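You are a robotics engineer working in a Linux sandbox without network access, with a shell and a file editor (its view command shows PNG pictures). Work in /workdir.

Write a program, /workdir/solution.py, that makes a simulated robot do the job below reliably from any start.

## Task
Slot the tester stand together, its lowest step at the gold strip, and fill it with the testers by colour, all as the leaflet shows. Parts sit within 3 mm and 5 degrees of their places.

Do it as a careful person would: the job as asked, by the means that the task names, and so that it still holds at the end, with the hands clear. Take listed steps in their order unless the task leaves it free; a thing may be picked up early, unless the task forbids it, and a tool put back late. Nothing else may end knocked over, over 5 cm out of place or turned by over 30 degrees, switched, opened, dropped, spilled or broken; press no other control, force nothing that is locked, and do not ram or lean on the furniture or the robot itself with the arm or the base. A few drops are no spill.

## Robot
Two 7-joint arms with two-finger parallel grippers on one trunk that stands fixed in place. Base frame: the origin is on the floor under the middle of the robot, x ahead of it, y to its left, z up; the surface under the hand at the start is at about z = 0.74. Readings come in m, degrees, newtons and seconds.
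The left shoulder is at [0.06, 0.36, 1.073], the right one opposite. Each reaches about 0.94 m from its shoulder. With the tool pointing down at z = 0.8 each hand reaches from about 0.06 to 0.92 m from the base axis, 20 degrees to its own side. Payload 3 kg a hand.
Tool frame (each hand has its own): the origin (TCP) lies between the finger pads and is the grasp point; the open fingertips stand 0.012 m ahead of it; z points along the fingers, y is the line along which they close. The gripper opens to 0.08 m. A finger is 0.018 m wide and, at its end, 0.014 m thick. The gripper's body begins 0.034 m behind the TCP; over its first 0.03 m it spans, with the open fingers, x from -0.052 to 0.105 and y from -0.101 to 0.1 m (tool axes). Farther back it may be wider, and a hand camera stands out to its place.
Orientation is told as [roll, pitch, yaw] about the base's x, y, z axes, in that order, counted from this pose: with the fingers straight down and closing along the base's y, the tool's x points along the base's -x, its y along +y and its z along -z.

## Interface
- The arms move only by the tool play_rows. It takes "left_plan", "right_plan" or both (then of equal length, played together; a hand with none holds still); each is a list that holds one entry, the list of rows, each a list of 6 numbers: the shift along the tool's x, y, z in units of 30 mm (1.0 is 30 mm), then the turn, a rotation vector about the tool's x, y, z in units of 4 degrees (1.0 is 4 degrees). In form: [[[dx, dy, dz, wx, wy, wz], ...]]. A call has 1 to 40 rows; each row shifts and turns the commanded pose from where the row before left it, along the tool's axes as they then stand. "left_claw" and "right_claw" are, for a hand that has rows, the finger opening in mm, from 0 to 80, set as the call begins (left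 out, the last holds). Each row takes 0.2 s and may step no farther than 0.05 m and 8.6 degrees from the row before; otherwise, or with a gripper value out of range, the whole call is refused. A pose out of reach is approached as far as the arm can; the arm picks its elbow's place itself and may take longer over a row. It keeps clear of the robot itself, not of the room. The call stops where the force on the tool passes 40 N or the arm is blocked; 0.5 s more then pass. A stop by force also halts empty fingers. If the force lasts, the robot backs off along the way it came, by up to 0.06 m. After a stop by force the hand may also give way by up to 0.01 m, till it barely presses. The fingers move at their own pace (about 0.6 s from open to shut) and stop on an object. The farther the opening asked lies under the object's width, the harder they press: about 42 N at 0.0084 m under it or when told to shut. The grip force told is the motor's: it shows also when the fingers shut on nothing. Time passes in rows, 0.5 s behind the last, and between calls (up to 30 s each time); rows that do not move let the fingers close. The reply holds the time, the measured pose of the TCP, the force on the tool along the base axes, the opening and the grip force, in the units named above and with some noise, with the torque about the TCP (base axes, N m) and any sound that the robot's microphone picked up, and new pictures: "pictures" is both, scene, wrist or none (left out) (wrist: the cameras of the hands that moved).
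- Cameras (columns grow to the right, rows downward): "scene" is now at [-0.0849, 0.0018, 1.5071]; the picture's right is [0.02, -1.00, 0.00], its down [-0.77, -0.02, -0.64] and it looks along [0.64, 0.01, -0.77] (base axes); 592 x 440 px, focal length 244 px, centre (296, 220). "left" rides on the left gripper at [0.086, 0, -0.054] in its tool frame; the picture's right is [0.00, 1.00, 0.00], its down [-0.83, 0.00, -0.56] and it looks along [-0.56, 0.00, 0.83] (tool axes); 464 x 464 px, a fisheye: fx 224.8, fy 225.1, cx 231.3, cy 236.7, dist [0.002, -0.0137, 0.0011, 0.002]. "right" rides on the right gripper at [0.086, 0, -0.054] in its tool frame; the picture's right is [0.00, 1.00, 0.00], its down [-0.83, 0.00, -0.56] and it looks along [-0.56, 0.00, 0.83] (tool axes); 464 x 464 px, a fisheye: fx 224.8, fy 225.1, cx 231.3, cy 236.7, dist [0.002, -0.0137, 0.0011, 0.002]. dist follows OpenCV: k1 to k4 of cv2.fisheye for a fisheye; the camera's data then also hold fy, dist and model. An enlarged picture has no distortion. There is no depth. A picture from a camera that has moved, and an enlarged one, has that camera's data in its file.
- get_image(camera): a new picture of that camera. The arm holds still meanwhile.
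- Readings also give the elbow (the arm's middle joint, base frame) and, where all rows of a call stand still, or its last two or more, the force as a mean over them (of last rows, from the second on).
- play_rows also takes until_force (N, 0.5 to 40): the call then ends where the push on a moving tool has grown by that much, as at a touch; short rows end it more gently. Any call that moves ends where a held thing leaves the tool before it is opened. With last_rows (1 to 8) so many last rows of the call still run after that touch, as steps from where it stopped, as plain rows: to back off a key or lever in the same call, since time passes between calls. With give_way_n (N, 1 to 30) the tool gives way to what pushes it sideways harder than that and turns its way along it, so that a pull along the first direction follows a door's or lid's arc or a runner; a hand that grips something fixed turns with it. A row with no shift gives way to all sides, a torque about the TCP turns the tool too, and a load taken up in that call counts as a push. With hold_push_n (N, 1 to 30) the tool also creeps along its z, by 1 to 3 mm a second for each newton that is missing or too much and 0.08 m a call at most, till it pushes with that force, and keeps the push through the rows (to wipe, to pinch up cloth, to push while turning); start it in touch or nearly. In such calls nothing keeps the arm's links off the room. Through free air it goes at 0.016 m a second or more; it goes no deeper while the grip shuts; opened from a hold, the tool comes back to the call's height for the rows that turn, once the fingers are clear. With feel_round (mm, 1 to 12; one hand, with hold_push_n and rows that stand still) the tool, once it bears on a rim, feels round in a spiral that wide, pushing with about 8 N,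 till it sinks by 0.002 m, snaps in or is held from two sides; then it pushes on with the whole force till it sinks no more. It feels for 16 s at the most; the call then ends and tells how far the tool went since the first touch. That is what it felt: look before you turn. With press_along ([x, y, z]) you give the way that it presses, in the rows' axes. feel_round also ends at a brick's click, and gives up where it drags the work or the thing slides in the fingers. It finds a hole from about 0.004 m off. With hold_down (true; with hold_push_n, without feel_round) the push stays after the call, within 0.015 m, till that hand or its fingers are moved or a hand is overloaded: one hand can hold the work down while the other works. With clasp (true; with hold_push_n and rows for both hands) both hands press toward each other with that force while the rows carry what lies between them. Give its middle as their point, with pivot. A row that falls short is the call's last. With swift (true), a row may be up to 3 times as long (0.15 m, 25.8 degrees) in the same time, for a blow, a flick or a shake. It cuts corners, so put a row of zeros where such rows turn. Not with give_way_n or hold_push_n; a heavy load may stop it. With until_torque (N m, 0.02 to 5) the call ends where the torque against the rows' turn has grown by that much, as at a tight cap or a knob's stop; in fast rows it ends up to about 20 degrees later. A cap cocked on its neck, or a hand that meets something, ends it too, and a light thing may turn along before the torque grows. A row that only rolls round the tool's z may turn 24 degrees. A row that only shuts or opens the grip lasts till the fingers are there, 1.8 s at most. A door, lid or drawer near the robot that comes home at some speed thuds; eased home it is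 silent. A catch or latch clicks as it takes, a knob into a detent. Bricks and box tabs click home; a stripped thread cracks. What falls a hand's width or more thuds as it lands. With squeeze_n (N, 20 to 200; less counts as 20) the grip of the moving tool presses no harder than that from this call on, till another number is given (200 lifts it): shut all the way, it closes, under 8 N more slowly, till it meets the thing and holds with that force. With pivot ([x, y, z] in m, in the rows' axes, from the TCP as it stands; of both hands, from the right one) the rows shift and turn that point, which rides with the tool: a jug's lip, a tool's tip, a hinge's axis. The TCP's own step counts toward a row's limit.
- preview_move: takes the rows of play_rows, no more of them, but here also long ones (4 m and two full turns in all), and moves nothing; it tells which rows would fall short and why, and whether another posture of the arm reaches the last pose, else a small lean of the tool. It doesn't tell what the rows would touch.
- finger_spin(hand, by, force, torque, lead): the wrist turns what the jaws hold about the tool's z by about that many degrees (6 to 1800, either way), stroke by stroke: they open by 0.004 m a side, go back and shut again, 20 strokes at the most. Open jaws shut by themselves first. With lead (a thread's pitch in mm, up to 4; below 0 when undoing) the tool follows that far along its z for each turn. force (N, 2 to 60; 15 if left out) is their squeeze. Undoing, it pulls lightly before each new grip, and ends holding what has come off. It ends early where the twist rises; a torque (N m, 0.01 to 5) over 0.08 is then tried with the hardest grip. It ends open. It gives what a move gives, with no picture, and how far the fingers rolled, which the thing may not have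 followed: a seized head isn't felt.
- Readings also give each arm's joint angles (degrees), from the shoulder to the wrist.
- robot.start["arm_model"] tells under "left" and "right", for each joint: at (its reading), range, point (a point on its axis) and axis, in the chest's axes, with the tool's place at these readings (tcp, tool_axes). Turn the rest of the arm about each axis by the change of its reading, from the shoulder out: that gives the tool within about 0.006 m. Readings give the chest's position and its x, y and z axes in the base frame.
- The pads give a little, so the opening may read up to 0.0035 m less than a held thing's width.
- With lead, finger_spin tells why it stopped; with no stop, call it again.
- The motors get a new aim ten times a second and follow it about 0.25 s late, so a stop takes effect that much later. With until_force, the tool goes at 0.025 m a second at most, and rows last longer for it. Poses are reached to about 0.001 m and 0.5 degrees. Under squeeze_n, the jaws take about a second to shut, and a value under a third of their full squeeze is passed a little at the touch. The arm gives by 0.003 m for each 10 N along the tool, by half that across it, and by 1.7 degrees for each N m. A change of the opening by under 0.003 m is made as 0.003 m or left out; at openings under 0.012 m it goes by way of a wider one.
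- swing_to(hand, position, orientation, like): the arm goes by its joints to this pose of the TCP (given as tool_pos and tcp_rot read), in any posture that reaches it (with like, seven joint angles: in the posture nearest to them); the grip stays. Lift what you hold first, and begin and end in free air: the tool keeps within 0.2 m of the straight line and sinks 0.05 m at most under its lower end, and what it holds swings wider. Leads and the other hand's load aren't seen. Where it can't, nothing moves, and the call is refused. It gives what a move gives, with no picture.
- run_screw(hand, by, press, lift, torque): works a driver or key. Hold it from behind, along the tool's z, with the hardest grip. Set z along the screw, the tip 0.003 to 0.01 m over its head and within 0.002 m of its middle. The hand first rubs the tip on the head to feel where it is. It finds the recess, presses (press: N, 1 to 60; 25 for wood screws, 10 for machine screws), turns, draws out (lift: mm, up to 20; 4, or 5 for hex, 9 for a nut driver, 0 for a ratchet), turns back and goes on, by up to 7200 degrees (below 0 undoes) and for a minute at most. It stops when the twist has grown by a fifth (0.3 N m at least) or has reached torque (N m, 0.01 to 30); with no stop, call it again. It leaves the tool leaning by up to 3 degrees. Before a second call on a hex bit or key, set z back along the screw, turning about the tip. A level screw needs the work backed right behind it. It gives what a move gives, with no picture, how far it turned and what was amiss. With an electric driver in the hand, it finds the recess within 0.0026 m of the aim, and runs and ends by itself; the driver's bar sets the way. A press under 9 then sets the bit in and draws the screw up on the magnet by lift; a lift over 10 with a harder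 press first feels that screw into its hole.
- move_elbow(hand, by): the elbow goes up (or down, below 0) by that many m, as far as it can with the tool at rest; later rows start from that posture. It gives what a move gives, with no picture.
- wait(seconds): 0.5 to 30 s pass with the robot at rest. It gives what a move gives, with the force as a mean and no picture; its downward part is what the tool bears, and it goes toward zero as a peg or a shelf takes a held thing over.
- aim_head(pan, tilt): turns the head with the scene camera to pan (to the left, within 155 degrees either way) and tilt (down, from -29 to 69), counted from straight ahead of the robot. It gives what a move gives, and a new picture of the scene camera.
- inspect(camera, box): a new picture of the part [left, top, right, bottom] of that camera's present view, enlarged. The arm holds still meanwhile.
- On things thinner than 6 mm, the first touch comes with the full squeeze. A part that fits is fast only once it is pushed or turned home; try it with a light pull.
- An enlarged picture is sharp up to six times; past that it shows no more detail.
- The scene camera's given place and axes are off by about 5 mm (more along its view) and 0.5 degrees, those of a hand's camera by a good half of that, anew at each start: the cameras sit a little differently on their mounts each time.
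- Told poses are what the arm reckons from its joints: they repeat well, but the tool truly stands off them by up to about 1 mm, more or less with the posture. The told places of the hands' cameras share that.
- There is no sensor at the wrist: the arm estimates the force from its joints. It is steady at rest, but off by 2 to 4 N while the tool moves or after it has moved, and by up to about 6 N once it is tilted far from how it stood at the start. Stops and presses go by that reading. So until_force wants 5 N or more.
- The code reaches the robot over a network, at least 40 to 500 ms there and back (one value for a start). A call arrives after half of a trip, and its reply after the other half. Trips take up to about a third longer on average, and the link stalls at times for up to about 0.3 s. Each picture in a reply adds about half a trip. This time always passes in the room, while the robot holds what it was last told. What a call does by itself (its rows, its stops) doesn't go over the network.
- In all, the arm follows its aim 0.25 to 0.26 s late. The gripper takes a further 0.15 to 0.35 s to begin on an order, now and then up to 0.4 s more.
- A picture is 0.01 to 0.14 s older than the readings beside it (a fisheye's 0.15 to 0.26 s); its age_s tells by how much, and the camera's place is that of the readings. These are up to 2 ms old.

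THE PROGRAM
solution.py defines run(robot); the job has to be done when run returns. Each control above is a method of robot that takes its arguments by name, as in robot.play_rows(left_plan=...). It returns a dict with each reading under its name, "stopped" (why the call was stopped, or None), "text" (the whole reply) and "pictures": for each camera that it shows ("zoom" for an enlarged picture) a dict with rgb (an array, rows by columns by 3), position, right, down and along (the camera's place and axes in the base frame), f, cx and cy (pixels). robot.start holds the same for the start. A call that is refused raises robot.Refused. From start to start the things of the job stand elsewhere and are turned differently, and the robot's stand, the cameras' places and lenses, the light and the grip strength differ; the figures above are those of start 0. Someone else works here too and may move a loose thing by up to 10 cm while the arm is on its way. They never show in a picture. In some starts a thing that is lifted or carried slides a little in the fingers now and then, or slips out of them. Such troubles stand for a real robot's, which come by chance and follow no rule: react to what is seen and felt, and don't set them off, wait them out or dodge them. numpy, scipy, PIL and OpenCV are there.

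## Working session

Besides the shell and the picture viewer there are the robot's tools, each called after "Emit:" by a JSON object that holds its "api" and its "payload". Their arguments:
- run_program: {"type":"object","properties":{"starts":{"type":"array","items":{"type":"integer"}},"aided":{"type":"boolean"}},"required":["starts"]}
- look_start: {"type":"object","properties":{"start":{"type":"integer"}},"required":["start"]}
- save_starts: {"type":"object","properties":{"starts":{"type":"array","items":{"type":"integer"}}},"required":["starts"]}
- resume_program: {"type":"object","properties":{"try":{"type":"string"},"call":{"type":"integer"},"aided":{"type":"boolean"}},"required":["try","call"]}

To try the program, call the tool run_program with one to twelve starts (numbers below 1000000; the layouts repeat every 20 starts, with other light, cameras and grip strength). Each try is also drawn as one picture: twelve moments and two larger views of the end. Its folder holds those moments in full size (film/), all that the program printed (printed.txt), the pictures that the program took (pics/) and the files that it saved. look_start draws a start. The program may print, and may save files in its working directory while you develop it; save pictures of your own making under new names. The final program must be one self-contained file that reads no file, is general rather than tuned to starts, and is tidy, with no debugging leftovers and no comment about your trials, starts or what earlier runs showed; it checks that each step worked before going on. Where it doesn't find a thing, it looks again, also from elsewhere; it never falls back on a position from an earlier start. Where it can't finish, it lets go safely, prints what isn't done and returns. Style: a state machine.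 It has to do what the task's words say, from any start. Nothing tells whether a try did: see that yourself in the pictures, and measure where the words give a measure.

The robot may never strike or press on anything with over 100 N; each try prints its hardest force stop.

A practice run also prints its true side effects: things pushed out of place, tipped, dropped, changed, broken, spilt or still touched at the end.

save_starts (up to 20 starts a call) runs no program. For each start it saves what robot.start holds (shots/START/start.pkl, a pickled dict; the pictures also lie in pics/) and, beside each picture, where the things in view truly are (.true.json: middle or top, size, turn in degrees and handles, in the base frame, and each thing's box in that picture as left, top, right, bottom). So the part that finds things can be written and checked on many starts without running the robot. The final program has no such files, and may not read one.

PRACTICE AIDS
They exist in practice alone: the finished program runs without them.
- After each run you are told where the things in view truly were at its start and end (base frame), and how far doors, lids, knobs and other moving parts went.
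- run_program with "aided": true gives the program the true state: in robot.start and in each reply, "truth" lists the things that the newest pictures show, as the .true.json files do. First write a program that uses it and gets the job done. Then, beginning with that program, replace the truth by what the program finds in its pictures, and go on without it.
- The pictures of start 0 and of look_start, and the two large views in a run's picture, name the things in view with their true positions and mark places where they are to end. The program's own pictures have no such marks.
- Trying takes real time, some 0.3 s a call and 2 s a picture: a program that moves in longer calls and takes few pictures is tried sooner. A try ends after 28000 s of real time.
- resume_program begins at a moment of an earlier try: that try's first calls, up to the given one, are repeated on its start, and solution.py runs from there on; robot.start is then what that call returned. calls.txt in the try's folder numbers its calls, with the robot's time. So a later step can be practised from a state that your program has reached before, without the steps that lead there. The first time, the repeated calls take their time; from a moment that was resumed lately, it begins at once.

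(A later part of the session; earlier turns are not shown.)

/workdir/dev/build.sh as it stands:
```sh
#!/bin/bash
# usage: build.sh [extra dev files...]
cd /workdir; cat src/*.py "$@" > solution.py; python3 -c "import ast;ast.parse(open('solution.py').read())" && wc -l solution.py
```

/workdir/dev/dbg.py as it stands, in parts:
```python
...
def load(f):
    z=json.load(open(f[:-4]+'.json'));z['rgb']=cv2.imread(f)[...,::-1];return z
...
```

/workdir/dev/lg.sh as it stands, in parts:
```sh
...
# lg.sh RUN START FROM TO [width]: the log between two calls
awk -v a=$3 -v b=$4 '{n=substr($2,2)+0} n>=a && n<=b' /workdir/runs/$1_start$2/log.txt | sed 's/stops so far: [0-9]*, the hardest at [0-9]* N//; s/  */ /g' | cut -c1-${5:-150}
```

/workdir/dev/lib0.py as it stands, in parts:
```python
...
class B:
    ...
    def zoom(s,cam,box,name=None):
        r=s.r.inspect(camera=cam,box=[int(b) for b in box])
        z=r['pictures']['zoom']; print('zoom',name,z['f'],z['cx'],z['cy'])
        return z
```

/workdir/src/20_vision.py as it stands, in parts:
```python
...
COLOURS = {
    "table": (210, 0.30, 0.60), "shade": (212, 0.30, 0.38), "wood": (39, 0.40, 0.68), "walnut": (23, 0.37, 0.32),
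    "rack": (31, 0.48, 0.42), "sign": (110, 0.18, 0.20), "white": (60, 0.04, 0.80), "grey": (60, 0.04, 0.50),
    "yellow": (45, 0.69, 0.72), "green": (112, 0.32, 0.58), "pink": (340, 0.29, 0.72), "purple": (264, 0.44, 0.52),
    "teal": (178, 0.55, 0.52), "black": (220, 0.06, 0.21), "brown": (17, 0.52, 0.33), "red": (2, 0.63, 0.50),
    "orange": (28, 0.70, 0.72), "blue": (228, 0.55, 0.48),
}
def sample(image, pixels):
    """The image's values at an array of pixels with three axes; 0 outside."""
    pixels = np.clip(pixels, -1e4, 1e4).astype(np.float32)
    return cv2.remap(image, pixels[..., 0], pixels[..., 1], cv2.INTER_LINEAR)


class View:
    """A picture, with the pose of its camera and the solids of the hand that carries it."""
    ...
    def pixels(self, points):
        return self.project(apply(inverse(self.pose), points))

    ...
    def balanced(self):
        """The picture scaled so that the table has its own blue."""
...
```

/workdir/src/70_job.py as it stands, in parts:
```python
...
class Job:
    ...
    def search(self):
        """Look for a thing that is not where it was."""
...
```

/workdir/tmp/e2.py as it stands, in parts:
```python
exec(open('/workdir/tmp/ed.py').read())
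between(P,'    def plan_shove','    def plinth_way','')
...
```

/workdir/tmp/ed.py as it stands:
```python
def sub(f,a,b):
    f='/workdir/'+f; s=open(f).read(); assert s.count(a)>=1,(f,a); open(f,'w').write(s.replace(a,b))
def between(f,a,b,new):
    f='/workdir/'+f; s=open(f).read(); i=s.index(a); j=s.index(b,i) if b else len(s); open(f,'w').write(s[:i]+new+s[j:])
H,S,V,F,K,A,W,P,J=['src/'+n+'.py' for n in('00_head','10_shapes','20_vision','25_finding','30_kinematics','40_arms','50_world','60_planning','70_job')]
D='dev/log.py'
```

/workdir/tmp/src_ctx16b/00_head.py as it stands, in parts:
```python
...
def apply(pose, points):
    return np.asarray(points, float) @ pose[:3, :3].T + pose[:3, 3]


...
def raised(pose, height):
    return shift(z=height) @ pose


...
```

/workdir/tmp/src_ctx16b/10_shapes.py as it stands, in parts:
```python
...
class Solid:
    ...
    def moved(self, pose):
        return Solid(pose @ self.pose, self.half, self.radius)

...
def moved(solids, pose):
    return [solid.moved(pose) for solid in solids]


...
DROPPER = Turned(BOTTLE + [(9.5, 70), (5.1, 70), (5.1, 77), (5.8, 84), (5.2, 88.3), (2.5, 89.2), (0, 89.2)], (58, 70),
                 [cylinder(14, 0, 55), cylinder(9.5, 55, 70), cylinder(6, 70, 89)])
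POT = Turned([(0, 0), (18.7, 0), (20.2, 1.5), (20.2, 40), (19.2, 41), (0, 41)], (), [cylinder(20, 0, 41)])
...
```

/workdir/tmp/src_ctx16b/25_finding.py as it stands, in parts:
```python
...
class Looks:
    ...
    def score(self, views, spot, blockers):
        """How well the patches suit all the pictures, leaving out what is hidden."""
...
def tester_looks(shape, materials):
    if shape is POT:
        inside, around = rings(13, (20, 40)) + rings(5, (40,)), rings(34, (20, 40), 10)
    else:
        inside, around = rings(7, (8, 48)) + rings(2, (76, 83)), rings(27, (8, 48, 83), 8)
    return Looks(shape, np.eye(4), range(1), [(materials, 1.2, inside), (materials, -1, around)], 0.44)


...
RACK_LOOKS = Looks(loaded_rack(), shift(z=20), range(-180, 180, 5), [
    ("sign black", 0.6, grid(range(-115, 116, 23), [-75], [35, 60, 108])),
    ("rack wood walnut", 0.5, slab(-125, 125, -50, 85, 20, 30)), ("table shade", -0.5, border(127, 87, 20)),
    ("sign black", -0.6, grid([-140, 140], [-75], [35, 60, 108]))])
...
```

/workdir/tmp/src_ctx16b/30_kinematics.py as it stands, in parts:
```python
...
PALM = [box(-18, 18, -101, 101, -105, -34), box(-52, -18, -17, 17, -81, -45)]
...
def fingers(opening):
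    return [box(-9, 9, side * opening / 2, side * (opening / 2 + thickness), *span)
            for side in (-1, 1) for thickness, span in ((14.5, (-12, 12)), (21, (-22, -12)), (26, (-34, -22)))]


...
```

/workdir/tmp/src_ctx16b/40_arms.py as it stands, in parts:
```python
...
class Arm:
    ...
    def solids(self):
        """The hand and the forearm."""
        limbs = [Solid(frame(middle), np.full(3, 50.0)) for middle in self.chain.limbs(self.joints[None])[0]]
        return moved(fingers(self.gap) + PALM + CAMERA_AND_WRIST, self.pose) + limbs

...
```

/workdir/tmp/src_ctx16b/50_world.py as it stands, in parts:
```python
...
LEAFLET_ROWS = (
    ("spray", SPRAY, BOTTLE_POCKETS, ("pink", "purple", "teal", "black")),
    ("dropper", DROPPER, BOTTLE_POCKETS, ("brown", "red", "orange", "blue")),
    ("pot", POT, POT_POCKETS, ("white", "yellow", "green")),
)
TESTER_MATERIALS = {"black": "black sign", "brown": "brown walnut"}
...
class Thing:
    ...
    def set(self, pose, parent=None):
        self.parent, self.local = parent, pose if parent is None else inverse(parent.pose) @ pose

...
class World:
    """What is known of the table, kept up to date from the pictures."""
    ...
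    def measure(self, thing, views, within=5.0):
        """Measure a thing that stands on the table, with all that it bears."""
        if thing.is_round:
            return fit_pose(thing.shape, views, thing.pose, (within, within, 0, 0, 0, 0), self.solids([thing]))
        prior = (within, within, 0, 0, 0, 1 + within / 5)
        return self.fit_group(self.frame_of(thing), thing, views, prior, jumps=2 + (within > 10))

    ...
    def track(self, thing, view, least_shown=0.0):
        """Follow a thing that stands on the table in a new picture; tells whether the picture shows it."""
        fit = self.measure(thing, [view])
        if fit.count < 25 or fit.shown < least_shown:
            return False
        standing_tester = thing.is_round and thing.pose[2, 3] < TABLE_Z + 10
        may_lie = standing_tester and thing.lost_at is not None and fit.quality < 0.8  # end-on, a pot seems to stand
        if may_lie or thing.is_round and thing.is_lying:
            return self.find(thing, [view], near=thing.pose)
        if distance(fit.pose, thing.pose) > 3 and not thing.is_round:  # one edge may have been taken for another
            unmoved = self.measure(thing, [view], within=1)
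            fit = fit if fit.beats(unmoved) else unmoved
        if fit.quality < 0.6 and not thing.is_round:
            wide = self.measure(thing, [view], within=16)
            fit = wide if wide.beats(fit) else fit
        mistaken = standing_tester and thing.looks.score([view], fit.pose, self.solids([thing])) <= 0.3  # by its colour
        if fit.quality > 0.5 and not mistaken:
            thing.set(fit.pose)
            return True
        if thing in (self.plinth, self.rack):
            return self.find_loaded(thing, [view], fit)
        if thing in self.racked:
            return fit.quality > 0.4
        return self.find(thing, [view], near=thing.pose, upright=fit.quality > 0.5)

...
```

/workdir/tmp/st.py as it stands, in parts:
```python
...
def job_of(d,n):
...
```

```bash
cd /workdir; cat > tmp/colstat.py <<'EOF'
import sys,os,re
exec(open('/workdir/tmp/st.py').read())
out=[]
for d in sys.argv[1:]:
    d=os.path.basename(d)
    if not os.path.exists(f'runs/{d}/log.txt'): continue
    sts=sorted(glob.glob(f'runs/{d}/st_*.pkl'),key=lambda f:int(f.split('st_')[-1][:-4]))
    pics=[f for f in sorted(glob.glob(f'runs/{d}/pics/*.png'),key=lambda f:int(os.path.basename(f).split('_')[0])) if f.endswith(('left.png','right.png')) and '/000_' not in f]
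    if len(sts)!=len(pics): print(d,'mismatch',len(sts),len(pics)); continue
    m={int(s.split('st_')[-1][:-4]):(s,p) for s,p in zip(sts,pics)}
    tgt=None
    for line in open(f'runs/{d}/log.txt'):
        g=re.search(r'STATE take (\w+ (spray|dropper|pot)) ',line)
        if g: tgt=g.group(1)
        elif 'STATE' in line: tgt=None
        g=re.search(r'LOOK (\w+) (\d+)',line)
        if g and tgt:
            side,n=g.group(1),int(g.group(2)); st=pickle.load(open(m[n][0],'rb')); W=World()
            P={t.name:t for t in W.things}
            for nm,pose,par in st['things']:
                if pose is not None: P[nm].set(pose)
            t=P[tgt]; pose,gap,_=st['tools'][side]
            v=View(load(m[n][1]),st['corr'][side],moved(fingers(gap)+PALM,pose))
            if not t.is_lying and t.pose[2,3]<750:
                f=W.measure(t,[v])
                if f.quality>0.5:
                    bl=W.solids([t]); sc={}
                    for (_,shape,_,cols) in LEAFLET_ROWS:
                        for c in cols: sc[c]=tester_looks(t.shape,TESTER_MATERIALS.get(c,c)).score([v],f.pose,bl)
                    pts=apply(f.pose,t.looks.patches[0][2]); px=v.pixels(pts)
                    rgb=sample(v.balanced.astype(np.float32),px[None])[0]
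                    out.append((d,n,tgt,f.quality,sc,rgb,m[n][1],f.pose))
            tgt=None
pickle.dump(out,open('tmp/colstat.pkl','wb')); print(len(out))
EOF
time python3 tmp/colstat.py runs/05[0456]_start*
python3 - <<'EOF'
import pickle,numpy as np,cv2
np.set_printoptions(precision=2,suppress=True,linewidth=200)
o=pickle.load(open('/workdir/tmp/colstat.pkl','rb'))
for name in sorted({r[2] for r in o}):
    rs=[r for r in o if r[2]==name]; c=name.split()[0]
    own=np.array([r[4][c] for r in rs]); oth=np.array([max(v for k,v in r[4].items() if k!=c) for r in rs])
    hsv=np.array([np.median(cv2.cvtColor(r[5][None].astype(np.float32),cv2.COLOR_RGB2HSV)[0],0) for r in rs])
    w=rs[int(np.argmin(own-oth))]
    print('%-15s'%name,len(rs),'own',np.percentile(own,[0,5,25,50]),'other',np.percentile(oth,[50,95,100]),'worst',w[0],w[1],max((k for k in w[4] if k!=c),key=w[4].get),'%.2f'%(own-oth).min(),'H',np.percentile(hsv[:,0],[5,50,95]).round(),'S',np.percentile(hsv[:,1],[5,50,95]),'V',np.percentile(hsv[:,2],[0,5,50,95]))
EOF
```

```text
506
black spray     47 own [0.31 0.38 0.44 0.55] other [0.01 0.1  0.16] worst 054_start3 324 brown 0.29 H [169. 209. 214.] S [0.05 0.08 0.15] V [0.13 0.15 0.18 0.26]
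blue dropper    42 own [0.62 0.63 0.8  0.87] other [0.01 0.04 0.07] worst 056_start366 346 white 0.57 H [222. 223. 224.] S [0.56 0.61 0.65] V [0.26 0.3  0.41 0.6 ]
brown dropper   52 own [0.66 0.69 0.71 0.75] other [0.02 0.14 0.18] worst 055_start352 278 black 0.52 H [16. 18. 19.] S [0.36 0.43 0.56] V [0.16 0.18 0.22 0.34]
green pot       49 own [0.8  0.83 0.9  0.94] other [0.05 0.15 0.21] worst 050_start351 396 black 0.60 H [112. 120. 126.] S [0.22 0.26 0.31] V [0.39 0.46 0.57 0.62]
orange dropper  47 own [0.16 0.34 0.52 0.68] other [0.09 0.28 0.42] worst 056_start364 334 brown -0.26 H [27. 28. 30.] S [0.67 0.71 0.75] V [0.35 0.4  0.49 0.94]
pink spray      43 own [0.62 0.63 0.67 0.77] other [0.02 0.12 0.19] worst 050_start340 240 white 0.47 H [328. 337. 350.] S [0.27 0.29 0.32] V [0.36 0.4  0.58 0.8 ]
purple spray    43 own [0.63 0.7  0.82 0.88] other [0.01 0.1  0.1 ] worst 050_start347 261 white 0.55 H [258. 260. 264.] S [0.4  0.43 0.45] V [0.3  0.34 0.4  0.55]
red dropper     43 own [0.6  0.67 0.72 0.83] other [0.08 0.16 0.22] worst 056_start365 295 brown 0.49 H [  2.   5. 357.] S [0.58 0.6  0.65] V [0.32 0.34 0.4  0.62]
teal spray      45 own [0.6  0.62 0.72 0.83] other [0.   0.11 0.14] worst 056_start370 266 black 0.52 H [180. 184. 188.] S [0.49 0.58 0.61] V [0.25 0.27 0.35 0.55]
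white pot       49 own [0.33 0.61 0.69 0.78] other [0.   0.01 0.02] worst 056_start371 335 green 0.33 H [ 52. 118. 195.] S [0.02 0.03 0.05] V [0.58 0.71 0.8  0.89]
yellow pot      46 own [0.33 0.49 0.86 0.98] other [0.02 0.03 0.05] worst 056_start365 369 orange 0.30 H [42. 43. 47.] S [0.53 0.68 0.74] V [0.61 0.65 0.76 0.85]
real	1m39.239s
user	2m42.747s
sys	0m7.079s
```

```bash
cd /workdir; cat > tmp/colstat2.py <<'EOF'
import sys,os,re
exec(open('/workdir/tmp/st.py').read())
np.set_printoptions(precision=2,suppress=True,linewidth=200)
o=pickle.load(open('/workdir/tmp/colstat.pkl','rb'))
cols=[c for (_,_,_,cs) in LEAFLET_ROWS for c in cs]
variants={'now':{}, 'o60':{'orange':(28,.70,.60)}, 'o54':{'orange':(28,.71,.54)}}
base=dict(COLOURS)
rows={k:[] for k in variants}
for d,n,tgt,q,sc,rgb,pic,pose in o:
    if tgt.split()[0] not in('orange','brown','red','yellow'): continue
    side='left' if 'left' in pic else 'right'; st=pickle.load(open(f'runs/{d}/st_{n:03d}.pkl','rb')); tp,gap,_=st['tools'][side]
    shape=POT if 'pot' in tgt else DROPPER
    for k,ch in variants.items():
        COLOURS.update(base); COLOURS.update(ch)
        v=View(load(pic),st['corr'][side],moved(fingers(gap)+PALM,tp))
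        rows[k].append(('wrist',tgt,{c:tester_looks(shape,TESTER_MATERIALS.get(c,c)).score([v],pose,[]) for c in('orange','brown','red','yellow')}))
for d in sorted({r[0] for r in o}):
    js=sorted(glob.glob(f'runs/{d}/job_*.pkl')); J,P=job_of(d,int(js[0][-7:-4])); zs=sorted(glob.glob(f'runs/{d}/pics/*zoom.png'))[:2]
    if d=='056_start374': continue
    for k,ch in variants.items():
        COLOURS.update(base); COLOURS.update(ch)
        vs=[View(load(z),J.scene_correction) for z in zs]
        for tgt in('orange dropper','brown dropper','red dropper','yellow pot'):
            t=P[tgt]
            if t.local is not None: rows[k].append(('head',tgt,{c:tester_looks(t.shape,TESTER_MATERIALS.get(c,c)).score(vs,t.pose,J.world.solids([t])) for c in('orange','brown','red','yellow')}))
        rows[k].append(('head','rack',{'rack':RACK_LOOKS.score(vs,raised(P['rack'].pose,-20),[]),'x':0}))
        rows[k].append(('head','shelf',{'shelf':P['top shelf'].looks.score(vs,P['top shelf'].pose,[]) if P['top shelf'].local is not None else 1,'x':0}))
for k in variants:
    print(k)
    for cam,tgt in sorted({r[:2] for r in rows[k]}):
        rs=[r[2] for r in rows[k] if r[:2]==(cam,tgt)]; c=tgt.split()[0]
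        print('  %-5s %-15s'%(cam,tgt),'own',np.percentile([r[c] for r in rs],[0,5,25,50]),'other',np.percentile([max(v for kk,v in r.items() if kk!=c) for r in rs],[50,95,100]))
EOF
time python3 tmp/colstat2.py
```

```text
now
  head  brown dropper   own [0.39 0.46 0.58 0.65] other [0.03 0.1  0.19]
  head  orange dropper  own [0.52 0.6  0.73 0.83] other [0.03 0.06 0.07]
  head  rack            own [0.8  0.92 1.   1.01] other [0. 0. 0.]
  head  red dropper     own [0.55 0.62 0.69 0.83] other [0.03 0.08 0.1 ]
  head  shelf           own [0.38 0.65 0.84 0.85] other [0. 0. 0.]
  head  yellow pot      own [0.98 1.   1.05 1.09] other [0.01 0.02 0.03]
  wrist brown dropper   own [0.66 0.69 0.71 0.75] other [0.01 0.03 0.05]
  wrist orange dropper  own [0.16 0.34 0.52 0.68] other [0.09 0.28 0.42]
  wrist red dropper     own [0.6  0.67 0.72 0.83] other [0.04 0.12 0.22]
  wrist yellow pot      own [0.33 0.49 0.86 0.98] other [0.02 0.03 0.05]
o60
  head  brown dropper   own [0.38 0.45 0.57 0.64] other [0.03 0.15 0.26]
  head  orange dropper  own [0.41 0.56 0.7  0.81] other [0.03 0.11 0.13]
  head  rack            own [0.79 0.9  0.99 1.  ] other [0. 0. 0.]
  head  red dropper     own [0.55 0.62 0.69 0.83] other [0.03 0.07 0.1 ]
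  head  shelf           own [0.38 0.65 0.84 0.85] other [0. 0. 0.]
  head  yellow pot      own [0.98 1.   1.05 1.09] other [0.01 0.02 0.02]
  wrist brown dropper   own [0.63 0.68 0.71 0.74] other [0.01 0.03 0.09]
  wrist orange dropper  own [0.35 0.51 0.64 0.75] other [0.06 0.24 0.32]
  wrist red dropper     own [0.6  0.67 0.72 0.83] other [0.05 0.12 0.22]
  wrist yellow pot      own [0.33 0.49 0.86 0.98] other [0.01 0.03 0.05]
o54
  head  brown dropper   own [0.37 0.44 0.56 0.63] other [0.04 0.17 0.28]
  head  orange dropper  own [0.32 0.5  0.66 0.77] other [0.04 0.15 0.18]
  head  rack            own [0.79 0.89 0.99 1.  ] other [0. 0. 0.]
  head  red dropper     own [0.55 0.62 0.69 0.83] other [0.03 0.07 0.1 ]
  head  shelf           own [0.38 0.65 0.85 0.86] other [0. 0. 0.]
  head  yellow pot      own [0.99 1.   1.06 1.09] other [0.01 0.01 0.02]
  wrist brown dropper   own [0.62 0.68 0.71 0.74] other [0.01 0.03 0.11]
  wrist orange dropper  own [0.33 0.58 0.67 0.75] other [0.06 0.23 0.33]
  wrist red dropper     own [0.6  0.67 0.72 0.83] other [0.05 0.12 0.22]
  wrist yellow pot      own [0.33 0.49 0.86 0.98] other [0.01 0.03 0.04]
real	1m5.371s
user	0m58.588s
sys	0m7.107s
```

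```bash
cd /workdir; python3 - <<'EOF'
exec(open('/workdir/tmp/ed.py').read())
sub(V,'"orange": (28, 0.70, 0.72)','"orange": (28, 0.70, 0.62)')
sub(W,"self.solids([thing])) <= 0.3  # by its colour","self.solids([thing])) < 0.25  # by its colour")
EOF
awk 'length>120{print FILENAME": "FNR}' src/*.py; dev/build.sh dev/log.py; rm -rf tmp/src_ctx17; cp -r src tmp/src_ctx17
cat > dev/near.sh <<'EOF'
#!/bin/bash
# near.sh NNN: every failed step with the line that tells why, low calibrations, force stops
for d in /workdir/runs/$1_*; do echo "== $(basename $d) $(tail -1 $d/log.txt | cut -c1-12) $(cat $d/printed.txt | head -1 | cut -c1-80)"
grep -E " camera .*q 0\.[0-7]" $d/log.txt | sed 's/  */ /g'
grep -E "STOP the force on the tool passed|blocked|Traceback|REFUSED" $d/log.txt | sed 's/  */ /g' | cut -c1-140
grep -B1 -E "STATE (failed|recover)" $d/log.txt | grep -v "^--" | sed 's/  */ /g' | cut -c1-${2:-110} | paste - - | awk -F'\t' '{sub(/.*STATE /,"",$2); print $2" <- "$1}' | head -${3:-12}
done
EOF
chmod +x dev/near.sh; dev/near.sh 056; df -h /workdir | tail -1; du -sh runs
```

```text
2278 solution.py
== 056_start364 898.4 #463 S The stand is built and filled.
688.7 #358 REFUSED swing_to it found no way there; nothing moved
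recover <- 146.8 #79 play_ r 5 [ 571.1 -412.9 1050.7] [ 0.1 -19.9 -1.2] F [ 0. 0.3 -0.9] gap 0.0 STOP the held thing left
647.5 #334 fit POT pr 5.0 d [ 1.9 2.3 -0. -0. -0. 0. ] q 0.94 114 1.0 <- 148.5 #80 STATE failed cross brace
664.1 #343 fit POT pr 5.0 d [-1.3 1.7 -0. 0. -0. 0. ] q 0.92 75 0.7 <- 647.5 #334 STATE failed orange dropper
750.8 #391 play_ r 3 [422.6 -31.3 795.8] [ 0. -20.1 0.1] F [ 1.2 1.6 -1.3] gap 29.1 STOP the held thing left t <- 664.1 #343 STATE failed orange dropper
failed white pot <- 750.8 #391 STATE recover
== 056_start365 788.9 #411 S The stand is built and filled.
== 056_start366 823.8 #419 S The stand is built and filled.
== 056_start367 996.1 #481 S The stand is built and filled.
recover <- 275.4 #133 play_ r 4 [ 749.9 -259.1 957. ] [ 0.2 0. -3.9] F [1.1 0.5 0.9] gap 0.0 STOP the held thing left the
927.3 #446 play_ r 4 [ 597.2 -199.5 974.3] [ -0.1 -20. 74.8] F [-0.7 1.2 0. ] gap 0.0 STOP the held thing left <- 277.2 #134 STATE failed cross brace
failed green pot <- 927.3 #446 STATE recover
== 056_start368 803.8 #443 S The stand is built and filled.
failed pot shelf <- 237.0 #136 play_ r 4 [543. -6.8 846.5] [-0.3 0.1 5.5] F [ 0.7 0.3 -1.6] gap 25.9 
failed pot shelf <- 251.5 #147 play_ r 4 [543.1 -6.1 846.4] [0.2 0.1 5.1] F [ 0.5 0.2 -2. ] gap 25.9 
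failed pot shelf <- 266.0 #158 play_ r 4 [544.4 -6.6 846.2] [ 0.2 -1.2 5.6] F [ 0.1 -0.3 -1.1] gap 25.6 
== 056_start369 869.7 #440 S The stand is built and filled.
== 056_start370 767.6 #431 S The stand is built and filled.
== 056_start371 715.8 #395 S The stand is built and filled.
153.2 #83 REFUSED swing_to it found no way there; nothing moved
failed black spray <- 429.9 #241 fit POT pr 5.0 d [ 0.9 -0.3 0. -0. -0. -0. ] q 0.92 116 1.0
== 056_start372 756.0 #406 S The stand is built and filled.
== 056_start373 868.4 #422 S The stand is built and filled.
== 056_start374 1064.0 #578  The stand is built and filled.
 45.2 #20 camera [ 7. -13.7 14.4 0.2 -0. 0.4] [648.7 -38.3 766. -91.8] q 0.76
failed left cheek <-  63.2 #23 fit group1 pr 5.0 d [-1. -0.6 -0. -0. 0. -0.1] q 0.95 392 0.6
failed cross brace <- 213.3 #123 play_ r 6 [657.1 -96.4 886. ] [ 0.3 0.5 88.3] F [-0.9 -1.7 -3.1] gap 5.8 
failed cross brace <- 240.9 #144 play_ r 7 [656.6 -88.7 883.8] [ 0. 0.2 88.3] F [-1.2 -0.5 -3. ] gap 5.8 
failed cross brace <- 268.2 #165 play_ r 6 [656.1 -96.3 883.8] [ 0.4 0.3 88.3] F [ 0.1 -0.5 -3.6] gap 5.8 
failed cross brace <- 295.9 #186 play_ r 6 [656.4 -96.4 883.5] [-0.1 0.2 88.3] F [ 2.7 -0.9 -2.6] gap 5.8 
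failed cross brace <- 323.4 #207 play_ r 7 [656.7 -89.3 884.6] [ 0.1 0.4 88.7] F [ 1. 1.6 -1.9] gap 5.8 
failed red dropper <- 695.0 #407 fit POT pr 5.0 d [-0.5 1.2 -0. -0. 0. 0. ] q 0.79 114 1.0
== 056_start375 771.3 #411 S The stand is built and filled.
recover <- 706.5 #378 play_ r 5 [309.8 -31.1 806.3] [ -0.1 -19.9 30. ] F [ 0.8 -0.6 -0.3] gap 0.0 STOP the held thing lef
 <- 708.2 #379 STATE failed green pot
/dev/vda        252G   12G   70G  15% /
11G	runs
```

```bash
cd /workdir; cat > dev/near.sh <<'EOF'
#!/bin/bash
# near.sh NNN: every failed step with the line before it, low calibrations, force stops
for d in /workdir/runs/$1_*; do echo "== $(basename $d) $(tail -1 $d/log.txt | cut -c1-12) $(head -1 $d/printed.txt | cut -c1-80)"
sed 's/  */ /g' $d/log.txt | awk '/ camera .*q 0\.[0-7]|STOP the force on the tool passed|blocked|Traceback|left the/{print "  !",substr($0,1,150)} /STATE (take|put|check|draw|hand|lay|search|review)/{st=$4} /find .* False|SLIDE .* False|HOLD False/{why=$0} /STATE failed/{print "  ",$2,st,$5,$6,"<-",substr(why,1,80); why=""}' | head -${2:-14}
done
EOF
dev/near.sh 056 | head -30
```

```text
== 056_start364 898.4 #463 S The stand is built and filled.
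  ! 146.8 #79 play_ r 5 [ 571.1 -412.9 1050.7] [ 0.1 -19.9 -1.2] F [ 0. 0.3 -0.9] gap 0.0 STOP the held thing left the tool 
   #80 hand_over cross brace <- 
   #334 take orange dropper <- 647.5 #334 find orange dropper False near
   #343 take orange dropper <- 664.1 #343 find orange dropper False near
  ! 750.8 #391 play_ r 3 [422.6 -31.3 795.8] [ 0. -20.1 0.1] F [ 1.2 1.6 -1.3] gap 29.1 STOP the held thing left the tool 
   #392 take white pot <- 
== 056_start365 788.9 #411 S The stand is built and filled.
== 056_start366 823.8 #419 S The stand is built and filled.
== 056_start367 996.1 #481 S The stand is built and filled.
  ! 275.4 #133 play_ r 4 [ 749.9 -259.1 957. ] [ 0.2 0. -3.9] F [1.1 0.5 0.9] gap 0.0 STOP the held thing left the tool 
   #134 put cross brace <- 
  ! 927.3 #446 play_ r 4 [ 597.2 -199.5 974.3] [ -0.1 -20. 74.8] F [-0.7 1.2 0. ] gap 0.0 STOP the held thing left the tool 
   #447 put green pot <- 
== 056_start368 803.8 #443 S The stand is built and filled.
   #136 put pot shelf <- 234.5 #134 SLIDE pot shelf r False end-home [ 0. 0.5 11.3] miss 11.7 fails 0
   #147 put pot shelf <- 249.0 #145 SLIDE pot shelf r False end-home [ 0.2 0.6 10.9] miss 12.0 fails 1
   #158 put pot shelf <- 263.1 #156 SLIDE pot shelf r False end-home [ 0.3 0.8 11.7] miss 11.5 fails 2
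== 056_start369 869.7 #440 S The stand is built and filled.
== 056_start370 767.6 #431 S The stand is built and filled.
== 056_start371 715.8 #395 S The stand is built and filled.
   #241 take black spray <- 
== 056_start372 756.0 #406 S The stand is built and filled.
== 056_start373 868.4 #422 S The stand is built and filled.
== 056_start374 1064.0 #578  The stand is built and filled.
  !  45.2 #20 camera [ 7. -13.7 14.4 0.2 -0. 0.4] [648.7 -38.3 766. -91.8] q 0.76
   #23 take left cheek <- 
   #123 put cross brace <- 209.4 #121 SLIDE cross brace r False end-home [-0. 0.4 8.1] miss 11.8 fails 0
   #144 put cross brace <- 236.8 #142 SLIDE cross brace r False end-home [0.1 0.2 9.8] miss 10.9 fails 1
   #165 put cross brace <- 264.5 #163 SLIDE cross brace r False end-home [0.3 0.4 9.6] miss 10.6 fails 2
```

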